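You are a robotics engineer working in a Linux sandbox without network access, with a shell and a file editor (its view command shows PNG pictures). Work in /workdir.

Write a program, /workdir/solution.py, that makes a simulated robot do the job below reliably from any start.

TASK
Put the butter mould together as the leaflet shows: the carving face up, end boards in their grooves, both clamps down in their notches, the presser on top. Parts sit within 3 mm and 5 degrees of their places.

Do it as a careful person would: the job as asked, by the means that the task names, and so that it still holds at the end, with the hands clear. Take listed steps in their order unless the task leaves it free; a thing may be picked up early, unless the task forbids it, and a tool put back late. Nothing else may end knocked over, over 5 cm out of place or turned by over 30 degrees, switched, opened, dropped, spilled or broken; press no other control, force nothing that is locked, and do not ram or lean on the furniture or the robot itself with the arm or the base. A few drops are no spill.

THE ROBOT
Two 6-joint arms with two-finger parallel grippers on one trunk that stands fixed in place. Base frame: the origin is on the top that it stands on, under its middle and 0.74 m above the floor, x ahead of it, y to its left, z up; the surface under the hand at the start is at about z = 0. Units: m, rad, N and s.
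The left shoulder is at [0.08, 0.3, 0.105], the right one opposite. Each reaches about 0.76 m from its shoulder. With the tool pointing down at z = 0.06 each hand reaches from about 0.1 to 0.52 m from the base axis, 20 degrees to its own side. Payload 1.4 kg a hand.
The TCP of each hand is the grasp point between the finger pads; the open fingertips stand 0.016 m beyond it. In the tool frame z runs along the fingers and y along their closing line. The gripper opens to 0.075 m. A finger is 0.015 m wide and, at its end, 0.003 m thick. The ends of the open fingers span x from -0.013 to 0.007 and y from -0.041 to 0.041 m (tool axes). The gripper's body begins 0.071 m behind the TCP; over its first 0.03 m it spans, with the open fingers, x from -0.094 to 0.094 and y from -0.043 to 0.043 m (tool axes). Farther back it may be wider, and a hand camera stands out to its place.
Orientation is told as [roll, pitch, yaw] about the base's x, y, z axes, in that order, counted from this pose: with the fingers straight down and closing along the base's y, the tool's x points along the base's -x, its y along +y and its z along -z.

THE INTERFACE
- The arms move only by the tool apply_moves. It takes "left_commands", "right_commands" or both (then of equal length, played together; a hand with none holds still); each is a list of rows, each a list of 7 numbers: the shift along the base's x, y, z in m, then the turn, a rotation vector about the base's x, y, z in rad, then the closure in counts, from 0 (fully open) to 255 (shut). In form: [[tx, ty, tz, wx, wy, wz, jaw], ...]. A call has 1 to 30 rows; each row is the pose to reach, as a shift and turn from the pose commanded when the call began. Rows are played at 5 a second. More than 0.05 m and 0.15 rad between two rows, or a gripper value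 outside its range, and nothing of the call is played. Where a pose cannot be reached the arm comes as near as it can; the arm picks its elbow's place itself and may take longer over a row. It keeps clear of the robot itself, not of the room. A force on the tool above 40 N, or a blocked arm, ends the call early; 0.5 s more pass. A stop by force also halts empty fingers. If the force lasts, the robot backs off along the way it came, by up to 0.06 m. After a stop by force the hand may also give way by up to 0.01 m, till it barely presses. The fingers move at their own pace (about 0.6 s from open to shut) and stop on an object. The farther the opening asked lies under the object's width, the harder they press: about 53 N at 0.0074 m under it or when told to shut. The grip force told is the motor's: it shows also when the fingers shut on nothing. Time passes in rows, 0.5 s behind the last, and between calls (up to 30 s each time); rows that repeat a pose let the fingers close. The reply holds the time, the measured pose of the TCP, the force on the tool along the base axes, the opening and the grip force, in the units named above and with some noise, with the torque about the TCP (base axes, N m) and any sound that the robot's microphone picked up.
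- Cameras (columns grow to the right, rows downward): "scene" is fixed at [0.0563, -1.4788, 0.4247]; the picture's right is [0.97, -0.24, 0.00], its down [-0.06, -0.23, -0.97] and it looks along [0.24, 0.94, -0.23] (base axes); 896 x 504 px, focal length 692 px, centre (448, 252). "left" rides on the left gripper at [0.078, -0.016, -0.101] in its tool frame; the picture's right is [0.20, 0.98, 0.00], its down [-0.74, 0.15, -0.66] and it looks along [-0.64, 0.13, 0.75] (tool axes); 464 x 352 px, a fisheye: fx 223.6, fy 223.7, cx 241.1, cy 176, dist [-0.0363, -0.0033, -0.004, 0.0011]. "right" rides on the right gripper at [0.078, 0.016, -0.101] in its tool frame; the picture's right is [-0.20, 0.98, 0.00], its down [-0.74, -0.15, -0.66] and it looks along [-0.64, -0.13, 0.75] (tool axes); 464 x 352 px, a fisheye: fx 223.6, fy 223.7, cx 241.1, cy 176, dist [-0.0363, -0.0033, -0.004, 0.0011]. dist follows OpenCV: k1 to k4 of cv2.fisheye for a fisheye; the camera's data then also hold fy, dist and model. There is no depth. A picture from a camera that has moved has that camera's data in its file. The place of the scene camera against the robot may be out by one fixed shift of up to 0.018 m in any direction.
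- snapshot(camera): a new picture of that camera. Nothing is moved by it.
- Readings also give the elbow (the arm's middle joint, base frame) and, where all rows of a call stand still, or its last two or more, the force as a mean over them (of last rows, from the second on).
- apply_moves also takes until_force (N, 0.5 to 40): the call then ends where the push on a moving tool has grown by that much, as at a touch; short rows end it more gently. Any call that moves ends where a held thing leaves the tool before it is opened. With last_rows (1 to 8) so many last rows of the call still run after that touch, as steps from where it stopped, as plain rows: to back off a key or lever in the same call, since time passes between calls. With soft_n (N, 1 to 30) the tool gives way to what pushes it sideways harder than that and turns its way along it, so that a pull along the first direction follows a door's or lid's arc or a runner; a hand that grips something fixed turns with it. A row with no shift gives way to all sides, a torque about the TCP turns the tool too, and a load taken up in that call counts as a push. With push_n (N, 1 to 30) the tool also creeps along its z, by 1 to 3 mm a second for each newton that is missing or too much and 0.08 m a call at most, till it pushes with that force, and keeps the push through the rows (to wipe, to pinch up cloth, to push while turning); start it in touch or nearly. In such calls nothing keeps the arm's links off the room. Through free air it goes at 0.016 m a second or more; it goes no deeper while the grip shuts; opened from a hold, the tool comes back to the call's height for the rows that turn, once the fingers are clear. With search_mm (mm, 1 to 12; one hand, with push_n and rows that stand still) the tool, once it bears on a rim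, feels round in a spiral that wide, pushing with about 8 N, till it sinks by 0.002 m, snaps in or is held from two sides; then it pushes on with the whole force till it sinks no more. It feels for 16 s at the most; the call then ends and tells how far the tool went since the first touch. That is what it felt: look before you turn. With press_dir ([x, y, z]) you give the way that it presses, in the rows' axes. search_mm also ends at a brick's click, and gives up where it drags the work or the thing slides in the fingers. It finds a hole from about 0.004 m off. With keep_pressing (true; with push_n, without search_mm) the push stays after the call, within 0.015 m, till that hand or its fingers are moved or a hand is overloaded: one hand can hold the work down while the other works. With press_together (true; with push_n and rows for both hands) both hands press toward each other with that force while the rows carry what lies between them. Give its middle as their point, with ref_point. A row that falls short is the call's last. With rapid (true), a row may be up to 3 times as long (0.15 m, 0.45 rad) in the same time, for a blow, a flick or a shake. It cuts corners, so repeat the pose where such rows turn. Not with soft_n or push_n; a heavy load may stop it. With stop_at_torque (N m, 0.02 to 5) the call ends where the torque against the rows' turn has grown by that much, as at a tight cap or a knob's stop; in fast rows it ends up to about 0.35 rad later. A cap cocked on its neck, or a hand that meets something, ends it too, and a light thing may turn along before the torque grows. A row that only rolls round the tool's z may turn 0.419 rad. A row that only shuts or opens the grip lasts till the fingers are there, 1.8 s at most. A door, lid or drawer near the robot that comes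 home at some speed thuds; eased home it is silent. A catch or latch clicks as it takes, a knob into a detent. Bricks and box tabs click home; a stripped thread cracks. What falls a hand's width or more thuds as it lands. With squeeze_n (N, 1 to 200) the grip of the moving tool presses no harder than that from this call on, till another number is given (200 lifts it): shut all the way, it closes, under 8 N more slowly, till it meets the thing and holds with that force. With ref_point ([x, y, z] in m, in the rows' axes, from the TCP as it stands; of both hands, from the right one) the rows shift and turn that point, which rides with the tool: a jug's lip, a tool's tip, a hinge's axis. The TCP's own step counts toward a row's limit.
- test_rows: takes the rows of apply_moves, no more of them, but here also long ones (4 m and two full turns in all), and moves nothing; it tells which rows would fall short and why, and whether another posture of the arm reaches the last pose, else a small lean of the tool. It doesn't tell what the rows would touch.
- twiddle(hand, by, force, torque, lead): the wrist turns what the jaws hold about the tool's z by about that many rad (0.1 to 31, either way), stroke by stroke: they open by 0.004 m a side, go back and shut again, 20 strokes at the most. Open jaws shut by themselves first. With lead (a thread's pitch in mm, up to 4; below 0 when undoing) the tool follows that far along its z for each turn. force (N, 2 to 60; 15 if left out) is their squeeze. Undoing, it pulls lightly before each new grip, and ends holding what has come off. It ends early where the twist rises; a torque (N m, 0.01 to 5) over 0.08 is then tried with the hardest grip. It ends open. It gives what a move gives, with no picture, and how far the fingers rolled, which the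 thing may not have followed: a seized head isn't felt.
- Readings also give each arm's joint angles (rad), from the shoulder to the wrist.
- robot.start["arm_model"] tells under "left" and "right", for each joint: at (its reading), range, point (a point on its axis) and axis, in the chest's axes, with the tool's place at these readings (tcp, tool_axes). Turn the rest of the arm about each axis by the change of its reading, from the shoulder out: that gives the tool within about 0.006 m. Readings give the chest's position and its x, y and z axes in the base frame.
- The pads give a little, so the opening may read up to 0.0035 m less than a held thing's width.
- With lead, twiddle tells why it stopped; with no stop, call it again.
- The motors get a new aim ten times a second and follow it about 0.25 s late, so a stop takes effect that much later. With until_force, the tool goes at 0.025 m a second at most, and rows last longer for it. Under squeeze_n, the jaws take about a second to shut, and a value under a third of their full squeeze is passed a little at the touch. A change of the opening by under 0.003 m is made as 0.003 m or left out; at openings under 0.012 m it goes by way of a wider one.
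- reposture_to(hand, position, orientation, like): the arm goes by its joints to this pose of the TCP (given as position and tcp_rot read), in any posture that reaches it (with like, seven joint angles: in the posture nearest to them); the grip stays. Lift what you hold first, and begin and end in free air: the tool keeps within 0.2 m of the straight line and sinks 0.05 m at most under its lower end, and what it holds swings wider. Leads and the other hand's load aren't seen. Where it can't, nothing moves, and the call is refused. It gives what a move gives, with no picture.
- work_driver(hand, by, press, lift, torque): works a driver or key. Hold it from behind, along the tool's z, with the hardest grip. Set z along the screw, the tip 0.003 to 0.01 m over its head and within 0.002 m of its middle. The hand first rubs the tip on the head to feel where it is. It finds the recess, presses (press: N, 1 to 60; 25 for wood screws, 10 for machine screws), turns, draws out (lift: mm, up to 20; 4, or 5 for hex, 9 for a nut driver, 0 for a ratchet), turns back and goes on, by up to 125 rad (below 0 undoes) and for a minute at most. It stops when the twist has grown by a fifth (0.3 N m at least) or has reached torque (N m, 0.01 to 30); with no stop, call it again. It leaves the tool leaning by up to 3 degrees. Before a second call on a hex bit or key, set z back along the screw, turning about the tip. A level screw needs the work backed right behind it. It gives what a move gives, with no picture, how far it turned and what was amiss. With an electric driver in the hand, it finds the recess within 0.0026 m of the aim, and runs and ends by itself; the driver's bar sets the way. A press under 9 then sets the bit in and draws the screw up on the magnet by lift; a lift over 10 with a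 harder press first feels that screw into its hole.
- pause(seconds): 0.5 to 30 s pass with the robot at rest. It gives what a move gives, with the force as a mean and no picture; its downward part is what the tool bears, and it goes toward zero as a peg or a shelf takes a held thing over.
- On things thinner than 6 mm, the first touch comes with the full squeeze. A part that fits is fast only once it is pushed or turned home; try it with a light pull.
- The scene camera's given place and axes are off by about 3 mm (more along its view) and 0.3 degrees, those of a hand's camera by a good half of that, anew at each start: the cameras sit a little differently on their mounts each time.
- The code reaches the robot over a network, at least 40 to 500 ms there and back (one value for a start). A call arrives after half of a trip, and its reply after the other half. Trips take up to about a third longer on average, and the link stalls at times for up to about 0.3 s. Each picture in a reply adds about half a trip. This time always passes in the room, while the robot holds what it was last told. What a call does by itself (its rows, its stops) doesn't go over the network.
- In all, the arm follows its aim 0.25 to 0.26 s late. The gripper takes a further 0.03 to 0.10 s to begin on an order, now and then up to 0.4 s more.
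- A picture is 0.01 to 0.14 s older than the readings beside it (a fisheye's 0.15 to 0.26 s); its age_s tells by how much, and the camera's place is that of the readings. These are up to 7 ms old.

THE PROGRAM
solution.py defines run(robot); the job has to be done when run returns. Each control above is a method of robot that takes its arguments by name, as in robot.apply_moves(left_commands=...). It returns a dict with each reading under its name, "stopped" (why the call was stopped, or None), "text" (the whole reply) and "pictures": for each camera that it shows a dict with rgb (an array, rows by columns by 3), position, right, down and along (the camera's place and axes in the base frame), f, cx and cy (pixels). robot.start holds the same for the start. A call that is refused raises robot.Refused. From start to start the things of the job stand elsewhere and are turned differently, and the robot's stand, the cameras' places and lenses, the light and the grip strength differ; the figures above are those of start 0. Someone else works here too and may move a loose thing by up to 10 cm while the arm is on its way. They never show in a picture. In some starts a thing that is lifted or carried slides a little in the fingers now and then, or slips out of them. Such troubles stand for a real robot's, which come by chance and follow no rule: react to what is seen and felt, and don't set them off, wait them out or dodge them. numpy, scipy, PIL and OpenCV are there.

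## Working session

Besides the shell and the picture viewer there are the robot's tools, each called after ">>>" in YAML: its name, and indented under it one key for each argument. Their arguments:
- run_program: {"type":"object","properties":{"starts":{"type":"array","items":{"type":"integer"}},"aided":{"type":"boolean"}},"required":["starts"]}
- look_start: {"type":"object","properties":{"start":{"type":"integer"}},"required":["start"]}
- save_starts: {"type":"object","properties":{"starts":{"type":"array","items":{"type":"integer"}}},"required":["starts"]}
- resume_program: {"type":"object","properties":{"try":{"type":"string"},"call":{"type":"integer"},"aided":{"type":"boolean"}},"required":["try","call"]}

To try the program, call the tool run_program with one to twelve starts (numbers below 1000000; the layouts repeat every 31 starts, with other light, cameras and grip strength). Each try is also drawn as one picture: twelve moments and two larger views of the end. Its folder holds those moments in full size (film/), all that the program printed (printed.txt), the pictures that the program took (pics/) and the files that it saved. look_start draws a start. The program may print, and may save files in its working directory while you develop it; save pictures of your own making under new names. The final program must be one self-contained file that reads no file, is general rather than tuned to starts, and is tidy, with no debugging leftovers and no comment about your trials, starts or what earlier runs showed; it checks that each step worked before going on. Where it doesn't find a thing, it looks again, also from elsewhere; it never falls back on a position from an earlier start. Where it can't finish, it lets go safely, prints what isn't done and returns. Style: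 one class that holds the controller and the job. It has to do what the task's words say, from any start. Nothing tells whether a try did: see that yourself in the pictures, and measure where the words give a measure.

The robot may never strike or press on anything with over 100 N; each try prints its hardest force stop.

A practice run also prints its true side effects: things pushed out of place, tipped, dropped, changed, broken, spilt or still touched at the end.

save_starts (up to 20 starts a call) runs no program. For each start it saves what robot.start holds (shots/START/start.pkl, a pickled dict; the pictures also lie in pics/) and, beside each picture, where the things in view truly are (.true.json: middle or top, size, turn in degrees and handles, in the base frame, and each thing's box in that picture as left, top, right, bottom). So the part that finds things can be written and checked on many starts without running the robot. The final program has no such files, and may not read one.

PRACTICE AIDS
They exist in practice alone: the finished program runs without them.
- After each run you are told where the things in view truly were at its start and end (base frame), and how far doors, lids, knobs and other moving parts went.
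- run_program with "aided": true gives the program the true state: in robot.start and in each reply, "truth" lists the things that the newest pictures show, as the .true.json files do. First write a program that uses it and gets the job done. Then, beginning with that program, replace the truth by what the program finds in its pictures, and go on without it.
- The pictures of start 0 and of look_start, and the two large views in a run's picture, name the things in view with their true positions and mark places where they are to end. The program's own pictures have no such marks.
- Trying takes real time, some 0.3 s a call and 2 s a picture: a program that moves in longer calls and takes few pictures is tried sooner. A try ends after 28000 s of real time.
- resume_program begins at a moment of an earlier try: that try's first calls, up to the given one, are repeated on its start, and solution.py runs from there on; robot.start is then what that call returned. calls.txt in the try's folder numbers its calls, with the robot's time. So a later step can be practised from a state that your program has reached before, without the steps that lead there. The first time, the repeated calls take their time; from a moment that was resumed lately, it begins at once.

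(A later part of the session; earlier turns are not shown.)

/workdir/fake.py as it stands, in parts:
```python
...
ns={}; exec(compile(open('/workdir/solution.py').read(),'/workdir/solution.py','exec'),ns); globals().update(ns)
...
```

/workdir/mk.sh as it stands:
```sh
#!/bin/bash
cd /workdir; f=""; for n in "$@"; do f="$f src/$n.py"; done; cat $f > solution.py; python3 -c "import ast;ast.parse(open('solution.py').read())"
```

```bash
        if abs(arm.width - grip.width + 0.001) > 0.004:
            self.play(hand, [way[-1]] * 3, grip.opening)
            self.play(hand, self.line(hand, back))
            raise RuntimeError(f"the fingers did not close on the {thing.kind}")
        # The pads square the part up and centre it; along them it stays where it was.
        slip = untwist(inv(before(0)) @ self.tool(hand)) * (1, 0, 1, 0, 1, 0)
        if self.holder(thing):
            self.let_go(OTHER[hand])
        if thing.home is not None:
            thing.home.touched = True
        thing.home, thing.place, arm.held, arm.grip = None, None, thing, grip
        arm.grasp = arm.anchor = inv(grip.tool @ twist(slip) @ self.mount(hand))

    def let_go(self, hand):
        """Opens a hand and draws it away from its part."""
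        arm = self.arms[hand]
        thing, grip = arm.held, arm.grip
        away = pose(thing.T[:3, :3] @ grip.way * (grip.depth + 0.018)) @ self.tool(hand)
        arm.held, arm.bias, thing.touched = None, np.zeros(6), True
        self.play(hand, [arm.q] * 3, grip.width + PARTS[thing.kind].leave)
        self.play(hand, self.line(hand, away) + [self.solve(hand, away)])

    def lift(self, hand):
        """Draws a part that was just gripped straight up, slowly, out of whatever holds it."""
        up = raised(self.tool(hand, self.arms[hand].goal), self.arms[hand].grip.depth * 0.4 + 0.015)
        self.play(hand, self.line(hand, up, 0.007))

    def hand_over(self, giver, grip):
        """Has the other hand take the held part by a grip, in the air between the arms."""
        taker, thing, count = OTHER[giver], self.arms[giver].held, 30000
        T = pose(self.rng.uniform((0.22, -0.1, 0.2), (0.38, 0.1, 0.33), (count, 3)), Rotation.random(count, self.rng).as_rotvec())
        given, taken = self.solve(giver, T @ inv(self.in_hand(giver))), self.solve(taker, T[:, None] @ way_in(grip))
        cost = strain(given) + strain(taken).max(1) + 0.03 * (norm(given - self.arms[giver].q) + norm(taken[:, 0] - self.arms[taker].q))
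        best = np.argsort(cost)[:100]
        (own, radii), (others, sizes) = self.balls(giver, given[best]), self.balls(taker, taken[best, 0])
        arms_apart = np.minimum((norm(own[:, -10:, None] - others[:, None]) - sizes).min((1, 2)) - radii[-1],
                                (norm(others[:, -10:, None] - own[:, None]) - radii).min((1, 2)) - sizes[-1])
        clear = np.min([arms_apart, self.gaps(giver, given[best]), self.room(others[:, :-10], sizes[:-10], floor=TRAVEL_HEIGHT - 0.04)], 0)
        cost = cost[best] + cramp(clear - 0.04)
        self.trace(f"== hand over {cost.min():.2f} {untwist(T[best[cost.argmin()]])} grip {untwist(grip.tool @ TOOL_DOWN)}")
        if cost.min() > 1.5:
            raise RuntimeError(f"the hands cannot meet at the {thing.kind}")
        self.travel(giver, given[best[cost.argmin()]])
        self.look(giver, thing)
        self.take(taker, thing, grip)

    def lay_down(self, hand, seats):
        """Sets the held part on a free bit of table, if it can be upright and where a hand can bring it to a seat."""
        thing, count = self.arms[hand].held, 3000
        shape, grips = SHAPES[thing.kind], GRIPS[thing.kind]
        x, y, yaw = self.rng.uniform((0.15, -0.5, -np.pi), (0.45, 0.5, np.pi), (count, 3)).T
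        T = flat(x, y, 0, yaw) @ np.where(np.arange(count)[:, None, None] % 2, np.eye(4), CUBE[self.rng.integers(len(CUBE), size=count)])
        T = raised(T, -apply(T, shape.corners)[..., 2].min(1))
        q = self.solve(hand, raised(T, np.array([[0.0], [0.03]])) @ inv(self.in_hand(hand)))
        cost = strain(q).max(0) + 1.5 * (T[:, 2, 2] < 0.9)
        best = np.argsort(cost)[:300]
        centres, radii = self.balls(hand, q[0, best])
        cost = cost[best] + cramp(self.room(centres[:, :-10] + (0, 0, 0.02), radii[:-10], floor=-0.05) - 0.02)
        cost += cramp(self.room(centres[:, :-10] + (0, 0, 0.004), radii[:-10]))
        top = grips.top & (grips.cost < 0.1)
        cost += np.min([(strain(self.solve(h, T[best, None] @ grips.tool[top])) + self.seating(h, thing.kind, seats)[top]).min(1) for h in SIGN], 0).clip(0, 1)
        T = T[best[cost.argmin()]]
        way = self.ascent(hand, self.solve(hand, raised(T, 0.015) @ inv(self.in_hand(hand))))[::-1]
        self.travel(hand, way[0])
        self.play(hand, way + way[-1:])
        self.look(hand, thing)
        down = self.line(hand, raised(T, -0.004) @ inv(self.in_hand(hand)), 0.002)
        self.play(hand, self.shake(np.array(down), len(down), 1.4, 1.4) + down[-1:])
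        self.let_go(hand)

    # ---- the steps

    def base_room(self, T):
        """The clearance of the base's rim if it lay at these poses."""
        rim = SHAPES["base"].skin
        return self.room(apply(T, rim[rim[:, 2] < 0.003] + (0, 0, 0.003)), 0.0, self.base, floor=-1.0)

    def base_spots(self):
        """Poses for the base, clear of other things, with the cost of bringing all parts there; the cheapest first."""
        x, y, yaw = np.array(list(product(np.arange(0.19, 0.32, 0.02), np.arange(-0.12, 0.2, 0.02), np.radians(np.arange(-90, 90, 15))))).T
        spots = flat(x, y, 0, yaw)
        spots = np.r_[self.base.T[None], spots[self.base_room(spots) > 0.02]]
        total = np.where(np.arange(len(spots)), 0.1, 0.0)
        for kind, seats in STEPS.items():
            grips, things = GRIPS[kind], self.all(kind)
            table = np.full((len(things), len(seats), len(spots)), 1.5)
            for hand in SIGN:
                take = np.array([np.where(grips.top, self.taking(hand, t), np.inf) for t in things])
                some = np.argsort(take.min(0))[:60:2]
                some = some[take.min(0)[some] < 1]
                for j, seat in enumerate(seats * (len(some) > 0)):
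                    put = self.placing(hand, kind, spots[:, None] @ seat, grips.tool[some]).min(1)
                    table[:, j] = np.minimum(table[:, j], (take[:, None, some] + put).min(-1))
            total += np.minimum(np.trace(table), np.trace(table[::-1]))
        order = np.argsort(total)
        return spots[order], total[order]

    def bring_base(self):
        """Slides the base, with the fingertips in its slots, to where both hands can work on it."""
        base, grips, ways = self.base, GRIPS["base"], []
        take, least = {hand: self.taking(hand, base) for hand in SIGN}, min(0.01, self.base_room(base.T) - 0.001)
        for spot, cost in zip(*self.base_spots()):
            if ways and cost > min(way[0] for way in ways):
                break
            if np.allclose(spot, base.T):
                ways.append((cost, None, None, None))
                break
            for goal, detour in product((spot, spot @ HALF_TURN), range(8)):
                middle = pose(self.rng.normal(size=3) * (0.03, 0.04, 0) * (detour > 0)) @ between(base.T, goal, 2)[0]
                middle = middle @ flat(0, 0, 0, self.rng.normal() * 0.4 * (detour > 0))
                path = np.r_[between(base.T, middle, 8), between(middle, goal, 8)]
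                if abs(untwist(inv(base.T) @ goal)[5]) < 2.2 and self.base_room(path).min() > least:
                    for hand in SIGN:
                        grip_cost = take[hand] + strain(self.solve(hand, path[:, None] @ grips.tool)).max(0)
                        ways.append((cost + max(grip_cost.min() - 0.15, 0), hand, grips[grip_cost.argmin()], path))
                    break
        cost, hand, grip, path = min(ways, key=lambda way: way[0])
        self.trace(f"== base {hand} cost {cost:.2f} to {None if hand is None else untwist(path[-1])}")
        if hand is not None:
            self.park(OTHER[hand])
            self.take(hand, base, grip)
            way = list(self.solve(hand, path @ grip.tool))
            try:
                self.play(hand, way + self.shake(way[-1], 6) + way[-1:])
            finally:
                if self.holder(base):
                    self.let_go(hand)
                base.T = flat(*base.T[:2, 3], 0, yaw_of(base.T))
            self.look(hand, base)
        self.base_spot = base.T

    def seat_pose(self, kind, seat):
        """Where a part is to go in the room; end boards and clamps go by where the sides truly stand."""
        sides = [inv(self.base.T) @ t.T for t in self.firm_on(self.base) if t.kind == "side"]
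        if kind in ("end", "clamp") and len(sides) == 2:
            tops = [apply(S, [(seat[0, 3] * np.sign(S[0, 0]), 0, 0.068)])[0] for S in sides]
            across = (tops[0] - tops[1]) * np.sign((tops[0] - tops[1]) @ seat[:3, 0])
            seat = flat(*np.mean(tops, 0)[:2], seat[2, 3], np.arctan2(across[1], across[0]))
        return self.base.T @ seat

    def put(self, hand, seat):
        """Lowers the held part into a seat, lets go, and sees whether it sits there."""
        arm = self.arms[hand]
        thing, entries = arm.held, PARTS[arm.held.kind].entries

        def at(height, offer=(0, 0)):
            return raised(self.seat_pose(thing.kind, seat) @ pose((*offer, 0)), height) @ inv(self.in_hand(hand))

        def height():
            return (thing.T - self.seat_pose(thing.kind, seat))[2, 3]

        def sink(start, end, rows, offer=(0, 0)):
            way = self.solve(hand, between(at(start, offer), at(end, offer), rows))
            self.base.touched = True
            self.play(hand, self.shake(way, rows, 1.4, 1.4) + self.shake(way[-1], 4, 1.4) + [way[-1]])
            self.trace(f"sunk to {end:.3f}", hand, at(0))

        # A side comes down a little outside its slot, to pass the plate.
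        aside = 0.005 * (thing.kind == "side")
        self.approach(hand, self.base, lambda: at(entries[0] + 0.015 + 3 * aside, (0, -aside)))
        self.play(hand, self.line(hand, at(entries[0] + 0.008, (0, -aside)), 0.005))
        for entry in entries:
            for offer in OFFERS:
                self.settle(hand, at(entry + 0.004, offer), 0.0008, 3)
                self.look(hand, self.base)
                self.trace("hover", hand, at(0))
                sink(entry + 0.004, max(entry - 0.008, -0.003), 14, offer)
                if height() < entry - 0.003:
                    break
                arm.bias *= 0.5
            else:
                raise RuntimeError(f"the {thing.kind} does not enter its seat")
        for press in (0.004, 0.004, 0.006, 0.008):
            sink(height(), -press, int(max(height(), 0) / 0.003) + 5)
            self.look(hand, self.base)
            self.trace("pressed", hand, at(0))
            if height() < 0.002 and self.off(hand, at(0)) < 0.004:
                break
        else:
            if not thing.failures:
                raise RuntimeError(f"the {thing.kind} does not go home")
        self.let_go(hand)
        thing.T, thing.home, self.base.touched = self.seat_pose(thing.kind, seat), self.base, True
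        self.look(hand, thing)
        self.trace(f"seated {thing.kind} {thing.place is not None} {untwist(inv(self.base.T @ seat) @ thing.T) * np.r_[[1000] * 3, [57.3] * 3]}")
        if thing.place is None:
            raise RuntimeError(f"the {thing.kind} does not sit in its seat")

    def fetch(self, kind):
        """Picks up the next part of a kind: one that lies on the base, else the one that is nearest to its hand."""
        things, seats = self.unseated(kind), self.open_seats(kind)
        table = [[(*self.choose(thing, seat), thing, seat) for seat in seats] for thing in things]
        pairings = ([table[i][(i + k) % len(seats)] for i in range(len(seats))] for k in range(len(seats)))
        ways = min(pairings, key=lambda ways: sum(min(way[0], 5) for way in ways))
        cost, hand, grip, thing, seat = min(ways, key=lambda way: (
            way[0] > 4, way[3].home is not self.base, way[3].place is not None, norm(way[3].T[:2, 3] - (0.06, 0.3 * SIGN[way[1]]))))
        self.trace(f"== {kind} {hand} cost {cost:.2f} grip {untwist(grip.tool @ TOOL_DOWN)} {grip.opening:.3f}")
        self.task = (thing, seat)
        if cost > 4:
            self.lose(thing)
            raise RuntimeError(f"no hand can get at the {kind}")
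        self.park(OTHER[hand])
        self.take(hand, thing, grip)
        self.lift(hand)

    def deliver(self, hand):
        """Brings the held part to its seat, or on to the other hand, or to where that one can fetch it."""
        arm, (thing, seat) = self.arms[hand], self.task
        self.park(OTHER[hand])
        cost = self.placing(hand, thing.kind, self.base.T @ seat, inv(self.in_hand(hand))[None])[:, 0]
        if arm.grip.top and cost.min() < 0.8:
            return self.put(hand, seat[cost.argmin()])
        cost = self.receiving(hand, thing.kind, inv(self.in_hand(hand)), arm.width, seat)
        cost += min(0.04 * thing.failures, 0.2) * self.rng.random(len(cost))
        if cost.min() < 1.2:
            return self.hand_over(hand, GRIPS[thing.kind][cost.argmin()])
        self.lay_down(hand, seat)
        thing.failures += 1

    def undone(self):
        """The kinds of part that are not all seated, in the leaflet's order."""
        return [kind for kind in STEPS if self.open_seats(kind)]

    def step(self):
        """Does the next thing that the state of the work asks for."""
        loaded = [hand for hand, arm in self.arms.items() if arm.held is not None]
        if self.missing():
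            self.find()
        elif loaded:
            self.deliver(loaded[0])
        elif not self.firm_on(self.base) and (self.base_spot is None or apart(self.base_spot, self.base.T, SHAPES["base"].corners) > 0.03):
            self.task = (self.base, None)
            self.bring_base()
        else:
            self.fetch(self.undone()[0])

    def work(self):
        """Works till the mould is together and is seen to be so, or till a part has failed too often."""
        while max(t.failures for t in self.things) < 10:
            try:
                if self.undone() or self.missing():
                    self.step()
                else:
                    self.survey(self.base.T[:2, 3])
                    if not self.undone() and not self.missing():
                        return
            except (RuntimeError, self.robot.Refused) as trouble:
                print("Trying again, as", trouble)
                self.trace(f"TROUBLE {trouble}")
                self.task[0].failures += 1

    def finish(self):
        """Sets down what is still held, draws both hands clear and tells how the job stands."""
        for hand, arm in self.arms.items():
            for _ in range(3):
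                try:
                    if arm.held is not None:
                        self.lay_down(hand, STEPS[arm.held.kind][0])
                    self.park(hand)
                except (RuntimeError, self.robot.Refused) as trouble:
                    print("Trouble in clearing away:", trouble)
        print("Not done, not in place: " + ", ".join(self.undone()) if self.undone() else "The butter mould is together.")
E
cat > src/main.py <<'E'


def run(robot):
    job = ButterMould(robot)
    try:
        job.work()
    except LookupError as trouble:
        print("Giving up,", trouble)
    job.finish()
E
sed -i 's/^from scipy.spatial.transform import Rotation/from scipy.spatial.distance import cdist\nfrom scipy.spatial.transform import Rotation/' src/kin.py
python3 - <<'E'
s=open('/workdir/src/model.py').read()
s=s.replace('''# Boxes to keep clear of: the table, the robot's trunk''','''# Boxes to keep clear of: the robot's trunk''')
s=s.replace('''[(-1000, 2000, -2000, 2000, -100, 0), (-100, 55, -60, 60, 0, 600), (10, 110, 250, 350, 0, 150),
                     (10, 110, -350, -250, 0, 150)]''','''[(-100, 55, -60, 60, 0, 600), (10, 110, 250, 350, 0, 150), (10, 110, -350, -250, 0, 150)]''')
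open('/workdir/src/model.py','w').write(s)
s=open('/workdir/src/ctl.py').read()
s=s.replace('''        self.base, self.base_spot = self.all("base")[0], None
''','''        self.base, self.base_spot = self.all("base")[0], None
        self.task = (self.base, None)
''')
open('/workdir/src/ctl.py','w').write(s)
E
cat > src/dev.py <<'E'


import pickle, json, time, traceback, os
np.set_printoptions(precision=2,suppress=True,linewidth=200)
KIND={'butter mould base':'base','grooved mould side':'side','mould end board':'end','mould clamp':'clamp','carved print plate':'plate','butter presser':'presser','mould side board':'rack','mould presser board':'tray'}
def mm(T):
    t=untwist(T); return np.r_[t[:3]*1000,np.degrees(t[3:])]
LOG=[]
def log(*a):
    LOG.append(' '.join(str(x) for x in a))
class Counted:
    def __init__(s,robot): s.r=robot; s.n=0; s.start=robot.start; s.Refused=robot.Refused; s.last=robot.start; s.pics=0; s.t=0; s.truth=None; s.known=[]
    def __getattr__(s,name):
        def call(**kw):
            s.n+=1
            if name=='snapshot': s.pics+=1
            r=getattr(s.r,name)(**kw)
            if 'truth' in r and name=='snapshot':
                tr=r['truth']; s.truth=tr['things'] if isinstance(tr,dict) else tr
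                for t in s.truth:
                    key=(t['name'],np.array([*t['centre'],t['tilt']/500]))
                    if not any(k==key[0] and np.abs(v-key[1]).max()<0.004 for k,v in s.known):
                        s.known.append(key); log('   truth',KIND.get(t['name'],t['name']),(np.array(t['centre'])*1000).round(),'yaw',t['yaw'],'tilt',t['tilt'])
            if 't' in r: s.t=r['t']; s.last=r
            if r.get('stopped'): log('   STOP',s.n,r['stopped'],[r[h+'_position'] for h in SIGN])
            odd=[k for k in r if 'reach' in k or 'sound' in k or 'short' in k or 'hear' in k]
            if odd: log('   ODD',s.n,[(k,r[k]) for k in odd])
            return r
        return call
class Dev(ButterMould):
    quiet=False
    def __init__(s,robot):
        super().__init__(Counted(robot)); s.record=[]; s.nview=0; s.views=[]
    def state(s):
        return pickle.dumps({k:v for k,v in s.__dict__.items() if k not in('robot','record','views','arms')}|dict(arms=s.arms))
    def snap(s,hand):
        v=super().snap(hand); s.nview+=1; v['n']=s.nview; v['call']=s.robot.n; v['width']=s.arms[hand].width; v['mount']=s.mount(hand); v['truth']=s.robot.truth
        lens={h:a.lens for h,a in s.arms.items()}
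        for a in s.arms.values(): a.lens={k:x for k,x in a.lens.items() if k!='rgb'}
        s.views.append({k:x for k,x in v.items() if k!='image'}|dict(state=s.state()))
        for h,a in s.arms.items(): a.lens=lens[h]
        return v
    def discover_landmark(s,*a):
        s.quiet=True; super().discover_landmark(*a); s.quiet=False
    def discover_part(s,*a):
        s.quiet=True; super().discover_part(*a); s.quiet=False
    def saw(s,view,bodies,result,what):
        txt='none' if result is None else ' '.join(f"{b['kind']}:{m:.2f}/{c:.0f}" for b,m,c in zip(bodies,result['match'],result['cover']))
        if result is not None: txt+=f" s {result['score']:.1f} d {mm(inv(view['C'])@result['C']) if what=='camera' else mm(inv(bodies[0]['T'])@result['T'][0])}"
        if not s.quiet: log(f"  fit {len(s.record)} pic {view['n']} call {view['call']} {view['hand']}",txt)
        s.record.append(dict(n=view['n'],res=None if result is None else dict(edges=dict(uv=result['edges']['uv'].astype(np.float32)),near=result['near']),text=txt))
    def trace(s,text,hand=None,T=None):
        if hand is None: return log(text,'@',s.robot.n)
        a=s.arms[hand]; G=s.in_hand(hand) if a.held is not None else np.eye(4)
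        r=s.robot.last
        log(' ',text,'@',s.robot.n,mm(inv(T@G)@s.tool(hand)@G),'w',a.width,'F',r.get(hand+'_force'),'bias',np.degrees(a.bias).round(1))
    def save(s):
        log('calls',s.robot.n,'pics',s.robot.pics,'t',s.robot.t,'cpu',round(time.process_time()))
        for h,a in s.arms.items(): log(h,'foot',mm(twist(a.errors[:6])),'off',np.degrees(a.errors[6:12]),'sag',a.errors[12:16]*1000,'mount',mm(twist(a.errors[16:])))
        open('log.txt','w').write('\n'.join(LOG)+'\n'); pickle.dump(dict(fits=s.record,views=s.views),open('record.pkl','wb'))
E
cat > src/exp6.py <<'E'
def run(robot):
    s=Dev(robot)
    try:
        for spot in OUTLOOKS:
            hand="left" if spot[1]>0.05 else "right"
            s.park(OTHER[hand]); s.travel(hand,s.viewpoint(hand,np.array(spot))); v=s.snap(hand); s.views[-1]['spot']=spot
    except Exception: log(traceback.format_exc()[-900:]); print(traceback.format_exc().split('\n')[-2])
    s.save()
E
cat > src/exp7.py <<'E'
def run(robot):
    s=Dev(robot)
    try:
        try: s.work()
        except LookupError as trouble:
            if type(trouble) is not LookupError: raise
            print("Giving up,", trouble)
        s.finish()
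    except Exception: log(traceback.format_exc()[-1200:]); print(traceback.format_exc().split('\n')[-2])
    s.save()
E
cat > fake.py <<'E'
# offline smoke test: ideal arms, blank pictures, perception replaced by the start's truth
import sys,pickle,json
ns={}; exec(compile(open('/workdir/solution.py').read(),'/workdir/solution.py','exec'),ns); globals().update(ns)
N=int(sys.argv[1]); MODE=sys.argv[2] if len(sys.argv)>2 else ''
TR={}
for c in ('scene','left','right'):
    for t in json.load(open(f'/workdir/shots/{N}/pics/000_{c}.true.json'))['things']: TR[(t['name'],tuple(t['centre']))]=t
class R:
    Refused=type('Refused',(Exception,),{})
    def __init__(s,n):
        s.start=pickle.load(open(f'/workdir/shots/{n}/start.pkl','rb'))
        s.T={h:forward(h,read_joints(s.start,h))[-1] for h in SIGN}; s.w={h:.075 for h in SIGN}; s.t=0; s.obj={h:0 for h in SIGN}
    def reply(s):
        r=dict(stopped=None,text='',t=s.t)
        for h,T in s.T.items():
            q=joints(h,T);g=SIGN[h];j=(q-(0,0,0,0,np.pi/2*(1-g),0))*(-g,1,1,1,g,-g)
            r.update({h+'_position':T[:3,3],h+'_tcp_rot':Rotation.from_matrix((T@TOOL_DOWN)[:3,:3]).as_euler('xyz'),h+'_width':s.w[h],h+'_joint angles':np.insert(j,2,0),h+'_force':[0,0,0]})
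        return r
    def reposture_to(s,hand,position,orientation):
        s.T[hand]=pose(position,Rotation.from_euler('xyz',orientation).as_rotvec())@TOOL_DOWN; return s.reply()
    def apply_moves(s,**kw):
        for h in SIGN:
            rows=kw.get(h+'_commands')
            if rows:
                rows=np.array(rows);d=np.diff(np.r_[np.zeros((1,7)),rows],axis=0)
                assert len(rows)<=30 and norm(d[:,:3]).max()<=.05 and norm(d[:,3:6]).max()<=.15,(d,)
                Ts=pose(turn=rows[:,3:6])@s.T[h];Ts[:,:3,3]=s.T[h][:3,3]+rows[:,:3]; m=margin(joints(h,Ts)).min()
                if m<-0.01: log('LIMIT',h,round(m,2))
                s.T[h]=Ts[-1];s.w[h]=max(s.obj[h],.075*(1-rows[-1,6]/255)) if rows[-1,6]==255 else .075*(1-rows[-1,6]/255);s.t+=len(rows)*.2+.5
        return s.reply()
    def snapshot(s,camera):
        p=dict(s.start['pictures'][camera]);p['rgb']=p['rgb']*0+100;return dict(pictures={camera:p})
B=ns['ButterMould']
def survey(s,spot):
    if not s.missing(): return
    for k in (*LANDMARKS,'plate','presser'):
        t=[t for t in TR.values() if KIND.get(t['name'])==k][0]; m=s.all(k)[0]
        T=flat(*t['centre'][:2],0 if k in LANDMARKS else 0.008,np.radians(t['yaw']))
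        if k in LANDMARKS: s.move(m,T); m.lost=False
        else: s.rest(m,T)
        m.seen=True
    for t in s.things: t.seen=True
    s.scenery=(s.all('tray')[0].T,BESIDE_TRAY)
    if MODE:
        rng=np.random.default_rng(N)
        for k in MODE.split(','):
            t=s.all(k)[0]; sh=SHAPES[k]
            while True:
                T=flat(rng.uniform(.2,.38),rng.uniform(-.3,.3),0,rng.uniform(0,6.3))@CUBE[rng.integers(24)]; T=raised(T,-apply(T,sh.corners)[:,2].min())
                if np.abs(T[2,:3])@sh.size<sh.size.min()+.001 and s.room(apply(T,sh.skin)+(0,0,.001),0.,t,floor=-1)>.01: break
            s.rest(t,T); log('dropped',k,mm(T))
def look(s,hand,thing):
    if thing.kind not in LANDMARKS and not s.holder(thing): s.rest(thing,thing.T)
if 'exp6' not in MODE: B.survey=survey; B.look=look
_take=B.take
def take(s,hand,thing,grip):
    s.robot.r.obj[hand]=grip.width-.0005; return _take(s,hand,thing,grip)
B.take=take
_put=B.put
_play=B.play
def play(s,hand,way,opening=None):
    a=s.arms[hand]; way=np.array(way)
    if a.held is not None and a.held.kind!='base' and s.task[1] is not None:
        P=s.tool(hand,way)@s.in_hand(hand); z=s.task[1][0][2,3]
        if norm((P[-1]-s.base.T@s.task[1][0])[:2,3])<.01: way=s.solve(hand,raised(s.tool(hand,way),np.maximum(z-P[:,2,3],0)))
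    return _play(s,hand,way,opening)
B.play=play
import os;os.makedirs('/tmp/fk',exist_ok=True);os.chdir('/tmp/fk')
ns['run'](R(N));print(open('log.txt').read())
E
./mk.sh kin model vis srch ctl see job dev exp7 && time python3 fake.py 3 | cut -c1-170 | grep -v '^  '
```

```text
The butter mould is together.
== base left cost 0.31 to [ 0.21  0.    0.    0.    0.   -0.52] @ 0
== plate right cost 0.02 grip [0.   0.   0.02 0.   0.   3.14] 0.069 @ 15
seated plate True [ 0.  0.  0.  0.  0. -0.] @ 32
== side left cost 0.00 grip [0.   0.   0.05 0.   0.   3.14] 0.036 @ 32
seated side True [0. 0. 0. 0. 0. 0.] @ 49
== side left cost 0.00 grip [0.   0.   0.05 0.   0.   0.  ] 0.036 @ 49
seated side True [ 0.  0.  0.  0.  0. -0.] @ 65
== end left cost 0.03 grip [ 0.   -0.    0.04  0.27 -0.    3.13] 0.034 @ 65
seated end True [ 0. -0.  0.  0.  0. -0.] @ 82
== end left cost 0.05 grip [-0.01  0.    0.04  0.   -0.35  0.  ] 0.034 @ 82
seated end True [-0.  0.  0.  0.  0. -0.] @ 96
== clamp right cost 0.03 grip [-0.    0.    0.05  0.   -0.17  0.  ] 0.034 @ 96
seated clamp True [ 0. -0.  0.  0.  0. -0.] @ 115
== clamp right cost 0.03 grip [-0.    0.    0.05  0.   -0.17  0.  ] 0.034 @ 115
seated clamp True [-0.  0.  0.  0.  0. -0.] @ 133
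== presser right cost 0.03 grip [ 0.    0.    0.05 -0.14 -0.14 -1.57] 0.055 @ 133
seated presser True [0. 0. 0. 0. 0. 0.] @ 149
calls 150 pics 0 t 372.8000000000003 cpu 10
left foot [0. 0. 0. 0. 0. 0.] off [0. 0. 0. 0. 0. 0.] sag [0. 0. 0. 0.] mount [0. 0. 0. 0. 0. 0.]
right foot [0. 0. 0. 0. 0. 0.] off [0. 0. 0. 0. 0. 0.] sag [0. 0. 0. 0.] mount [0. 0. 0. 0. 0. 0.]

real	0m9.256s
user	0m9.572s
sys	0m0.348s
```

```bash
cd /workdir && (for n in 0 4 9 29 30 22 13; do python3 fake.py $n | grep -E '^(==|LIMIT|TROUBLE|Trace|Not|The|calls|[A-Za-z]*Error)' | sed -E 's/ grip.*//; s/ @.*//; s/== //; s/cost //' | tr '\n' ';'; echo; done) ; for n in 1 2; do python3 fake.py $n plate,side,end,clamp,presser | cut -c1-170 | grep -v '^  ' | grep -v seated; done
```

```text
The butter mould is together.;base left 0.30 to [ 0.19 -0.02  0.    0.    0.   -0.  ];plate right 0.02;side left 0.00;side left 0.00;end left 0.03;end left 0.04;clamp right 0.03;clamp right 0.04;presser right 0.03;calls 139 pics 0 t 354.90000000000026 cpu 10;
The butter mould is together.;base left 0.44 to [0.19 0.08 0.   0.   0.   0.26];plate right 0.02;side left 0.01;side left 0.03;end left 0.07;end left 0.09;clamp right 0.04;clamp left 0.03;presser right 0.05;calls 149 pics 0 t 381.7000000000004 cpu 9;
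The butter mould is together.;base left 0.72 to [0.19 0.12 0.   0.   0.   0.  ];plate right 0.02;side left 0.02;side left 0.12;end left 0.14;end left 0.17;clamp right 0.05;clamp left 0.03;presser right 0.05;calls 146 pics 0 t 377.8000000000003 cpu 9;
The butter mould is together.;base left 0.45 to [ 0.19  0.08  0.   -0.   -0.   -2.88];plate right 0.02;side left 0.04;side left 0.03;end left 0.03;end left 0.08;clamp right 0.04;clamp left 0.03;presser right 0.05;calls 152 pics 0 t 385.80000000000035 cpu 8;
The butter mould is together.;base left 0.75 to [0.19 0.08 0.   0.   0.   0.26];plate right 0.02;side left 0.04;side left 0.05;end left 0.09;end left 0.18;clamp right 0.04;clamp left 0.03;presser right 0.04;calls 153 pics 0 t 389.90000000000026 cpu 9;
The butter mould is together.;base right 0.35 to [ 0.19 -0.02  0.    0.    0.    0.  ];plate right 0.02;side left 0.00;side left 0.00;end left 0.03;end left 0.04;clamp right 0.03;clamp right 0.04;presser right 0.03;calls 139 pics 0 t 353.50000000000034 cpu 10;
The butter mould is together.;base left 0.28 to [0.19 0.02 0.   0.   0.   0.  ];plate right 0.02;side left 0.00;side left 0.01;end left 0.02;end left 0.03;clamp right 0.03;clamp right 0.04;presser right 0.03;calls 148 pics 0 t 367.60000000000025 cpu 11;
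Still running in the background as job /tmp/bash_jobs.1000/6bff84c06946 (pid 3323).
```

```bash
cd /workdir && kill -- -$(cat /tmp/bash_jobs.1000/6bff84c06946/pid); python3 - <<'E'
s=open('/workdir/fake.py').read()
s=s.replace("import os;os.makedirs","""def logp(*a):
    t=' '.join(str(x) for x in a); print(t[:170],flush=True)
ns['log']=log=logp
import os;os.makedirs""").replace(";print(open('log.txt').read())","")
open('/workdir/fake.py','w').write(s)
E
timeout 60 python3 fake.py 1 plate,side,end,clamp,presser | grep --line-buffered -v '^  ' | grep -v seated | head -50
```

```text
dropped plate [257.98  25.04   0.     0.     0.   144.8 ]
dropped side [208.4  270.52   6.5   61.58 -80.1  -80.1 ]
dropped end [ 202.77 -118.38    5.    -68.61  -70.33   70.33]
dropped clamp [200.73  96.18   6.   -81.03 -46.47  46.47]
```

```bash
cd /workdir && for a in "1 plate,side" "2 end,clamp" "5 side,clamp" "9 end,plate"; do echo "--- $a"; timeout 100 python3 fake.py $a | grep --line-buffered -v '^  ' | grep -v -E 'seated|foot' | head -40; done
```

```text
--- 1 plate,side
dropped plate [257.98  25.04   0.     0.     0.   144.8 ]
dropped side [208.4  270.52   6.5   61.58 -80.1  -80.1 ]
== base right cost 1.88 to [ 0.19 -0.1   0.    0.    0.   -0.26] @ 0
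== plate right cost 0.02 grip [0.   0.   0.02 0.   0.   3.14] 0.069 @ 13
== side left cost 1.10 grip [-0.03  0.01  0.03  0.19 -2.13 -2.13] 0.075 @ 29
== hand over 0.15 [ 0.31  0.1   0.21  1.17 -0.08  0.48] grip [0.   0.   0.05 0.   0.   0.  ] @ 38
== side left cost 0.01 grip [ 0.   -0.    0.05  0.14 -0.    3.14] 0.036 @ 59
== end left cost 0.10 grip [ 0.   -0.    0.04  0.41 -0.    3.11] 0.034 @ 75
== end left cost 0.07 grip [-0.01  0.    0.04  0.   -0.44  0.  ] 0.034 @ 90
== clamp right cost 0.03 grip [-0.    0.    0.05  0.   -0.17  0.  ] 0.034 @ 104
== clamp right cost 0.03 grip [-0.    0.    0.05  0.   -0.17  0.  ] 0.034 @ 123
== presser right cost 0.03 grip [-0.   -0.    0.05  0.14 -0.14  1.57] 0.055 @ 141
The butter mould is together.
calls 159 pics 0 t 398.9000000000004 cpu 16
--- 2 end,clamp
dropped end [ 226.63 -174.07    5.     88.9   -16.47  -16.47]
dropped clamp [375.41  63.1    6.   -63.89  77.09 -77.09]
== base left cost 3.22 to [ 0.19 -0.02  0.    0.    0.   -0.  ] @ 0
== plate right cost 0.02 grip [0.   0.   0.02 0.   0.   0.  ] 0.069 @ 13
== side left cost 0.00 grip [0.   0.   0.05 0.   0.   3.14] 0.036 @ 28
== side left cost 0.00 grip [0.   0.   0.05 0.   0.   3.14] 0.036 @ 45
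== end right cost 1.01 grip [ 0.    0.01  0.03 -1.34  1.34  1.12] 0.075 @ 60
== hand over 0.13 [ 0.38  0.07  0.3  -1.51  0.97  2.23] grip [ 0.   -0.    0.04  0.41 -0.    3.11] @ 68
== end left cost 0.03 grip [-0.    0.    0.04  0.   -0.17  0.  ] 0.034 @ 87
== clamp left cost 1.07 grip [-0.02 -0.01  0.04 -0.19 -2.13  2.13] 0.044 @ 101
== hand over 0.14 [ 0.33 -0.08  0.2  -1.09 -0.23  2.58] grip [ 0.01  0.    0.05  0.   -0.17  0.  ] @ 108
Trying again, as there is no clear way for the right arm
TROUBLE there is no clear way for the right arm @ 110
== hand over 0.14 [ 0.25 -0.08  0.22 -0.85 -0.89  2.67] grip [ 0.01  0.    0.05  0.   -0.17  0.  ] @ 110
== clamp right cost 0.04 grip [-0.    0.    0.05  0.   -0.26  0.  ] 0.034 @ 130
== presser right cost 0.03 grip [-0.   -0.    0.05  0.05 -0.17  0.52] 0.055 @ 148
The butter mould is together.
calls 164 pics 0 t 419.2000000000004 cpu 25
--- 5 side,clamp
dropped side [218.8  155.88   6.5   80.   -48.98 -48.98]
dropped clamp [350.41  13.64   6.   -74.45  60.54 -60.54]
== base left cost 3.29 to [ 0.19 -0.04  0.    0.    0.    3.14] @ 0
== plate right cost 0.02 grip [0.   0.   0.02 0.   0.   3.14] 0.069 @ 13
== side left cost 1.10 grip [ 0.    0.01  0.03 -1.57  0.14 -0.14] 0.075 @ 29
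== hand over 0.18 [ 0.3   0.    0.21  0.46 -0.33 -0.14] grip [-0.03  0.    0.05  0.    0.    3.14] @ 37
== side left cost 0.00 grip [0.   0.   0.05 0.   0.   3.14] 0.036 @ 58
== end left cost 0.04 grip [-0.    0.    0.04  0.   -0.26  0.  ] 0.034 @ 75
== end left cost 0.03 grip [-0.    0.    0.04  0.   -0.17  0.  ] 0.034 @ 90
== clamp left cost 1.07 grip [ 0.01 -0.01  0.04  1.57 -0.07 -0.07] 0.043 @ 104
== hand over 0.11 [ 0.28 -0.08  0.22  0.34  1.28 -2.39] grip [-0.03  0.    0.05  0.27 -0.    3.13] @ 110
== clamp right cost 0.04 grip [-0.    0.    0.05  0.   -0.26  0.  ] 0.034 @ 132
== presser right cost 0.03 grip [-0.   -0.    0.05  0.05 -0.17  0.52] 0.055 @ 150
The butter mould is together.
calls 166 pics 0 t 415.00000000000045 cpu 18
--- 9 end,plate
dropped end [309.03  43.13   5.    60.41  81.57  81.57]
dropped plate [218.91  90.5   16.    63.71 168.35   0.  ]
== base None cost 3.56 to None @ 0
== plate right cost 1.00 grip [ 0.   -0.   -0.    3.14  0.    0.  ] 0.069 @ 0
== hand over 0.14 [ 0.26  0.07  0.31 -0.83  1.87  2.28] grip [-0.03  0.    0.02  0.    0.    3.14] @ 12
== side left cost 0.02 grip [-0.    0.    0.05  0.   -0.09  0.  ] 0.036 @ 33
== side left cost 0.05 grip [-0.01  0.    0.05  0.   -0.35  0.  ] 0.036 @ 49
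== end right cost 1.02 grip [-0.    0.01  0.02 -1.27 -1.27 -1.17] 0.075 @ 65
== hand over 0.16 [ 0.28 -0.03  0.26  0.65 -0.79 -2.62] grip [-0.01  0.    0.04  0.   -0.09  0.  ] @ 73
== end left cost 0.21 grip [ 0.01 -0.    0.04  1.07 -0.    2.95] 0.034 @ 94
== clamp left cost 0.03 grip [-0.    0.    0.05  0.   -0.17  0.  ] 0.034 @ 110
== clamp left cost 0.09 grip [-0.01  0.    0.05  0.   -0.61  0.  ] 0.034 @ 126
== presser left cost 0.14 grip [-0.01 -0.01  0.05  0.18 -0.68  0.5 ] 0.055 @ 142
The butter mould is together.
calls 158 pics 0 t 399.6000000000002 cpu 14
```

```bash
cd /workdir && ./mk.sh kin model vis srch ctl see job dev exp6 && timeout 100 python3 fake.py 3 exp6 | tail -4 | cut -c1-100
```

```text
calls 15 pics 4 t 26.1 cpu 2
left foot [0. 0. 0. 0. 0. 0.] off [0. 0. 0. 0. 0. 0.] sag [0. 0. 0. 0.] mount [0. 0. 0. 0. 0. 0.]
right foot [0. 0. 0. 0. 0. 0.] off [0. 0. 0. 0. 0. 0.] sag [0. 0. 0. 0.] mount [0. 0. 0. 0. 0. 0.]
```

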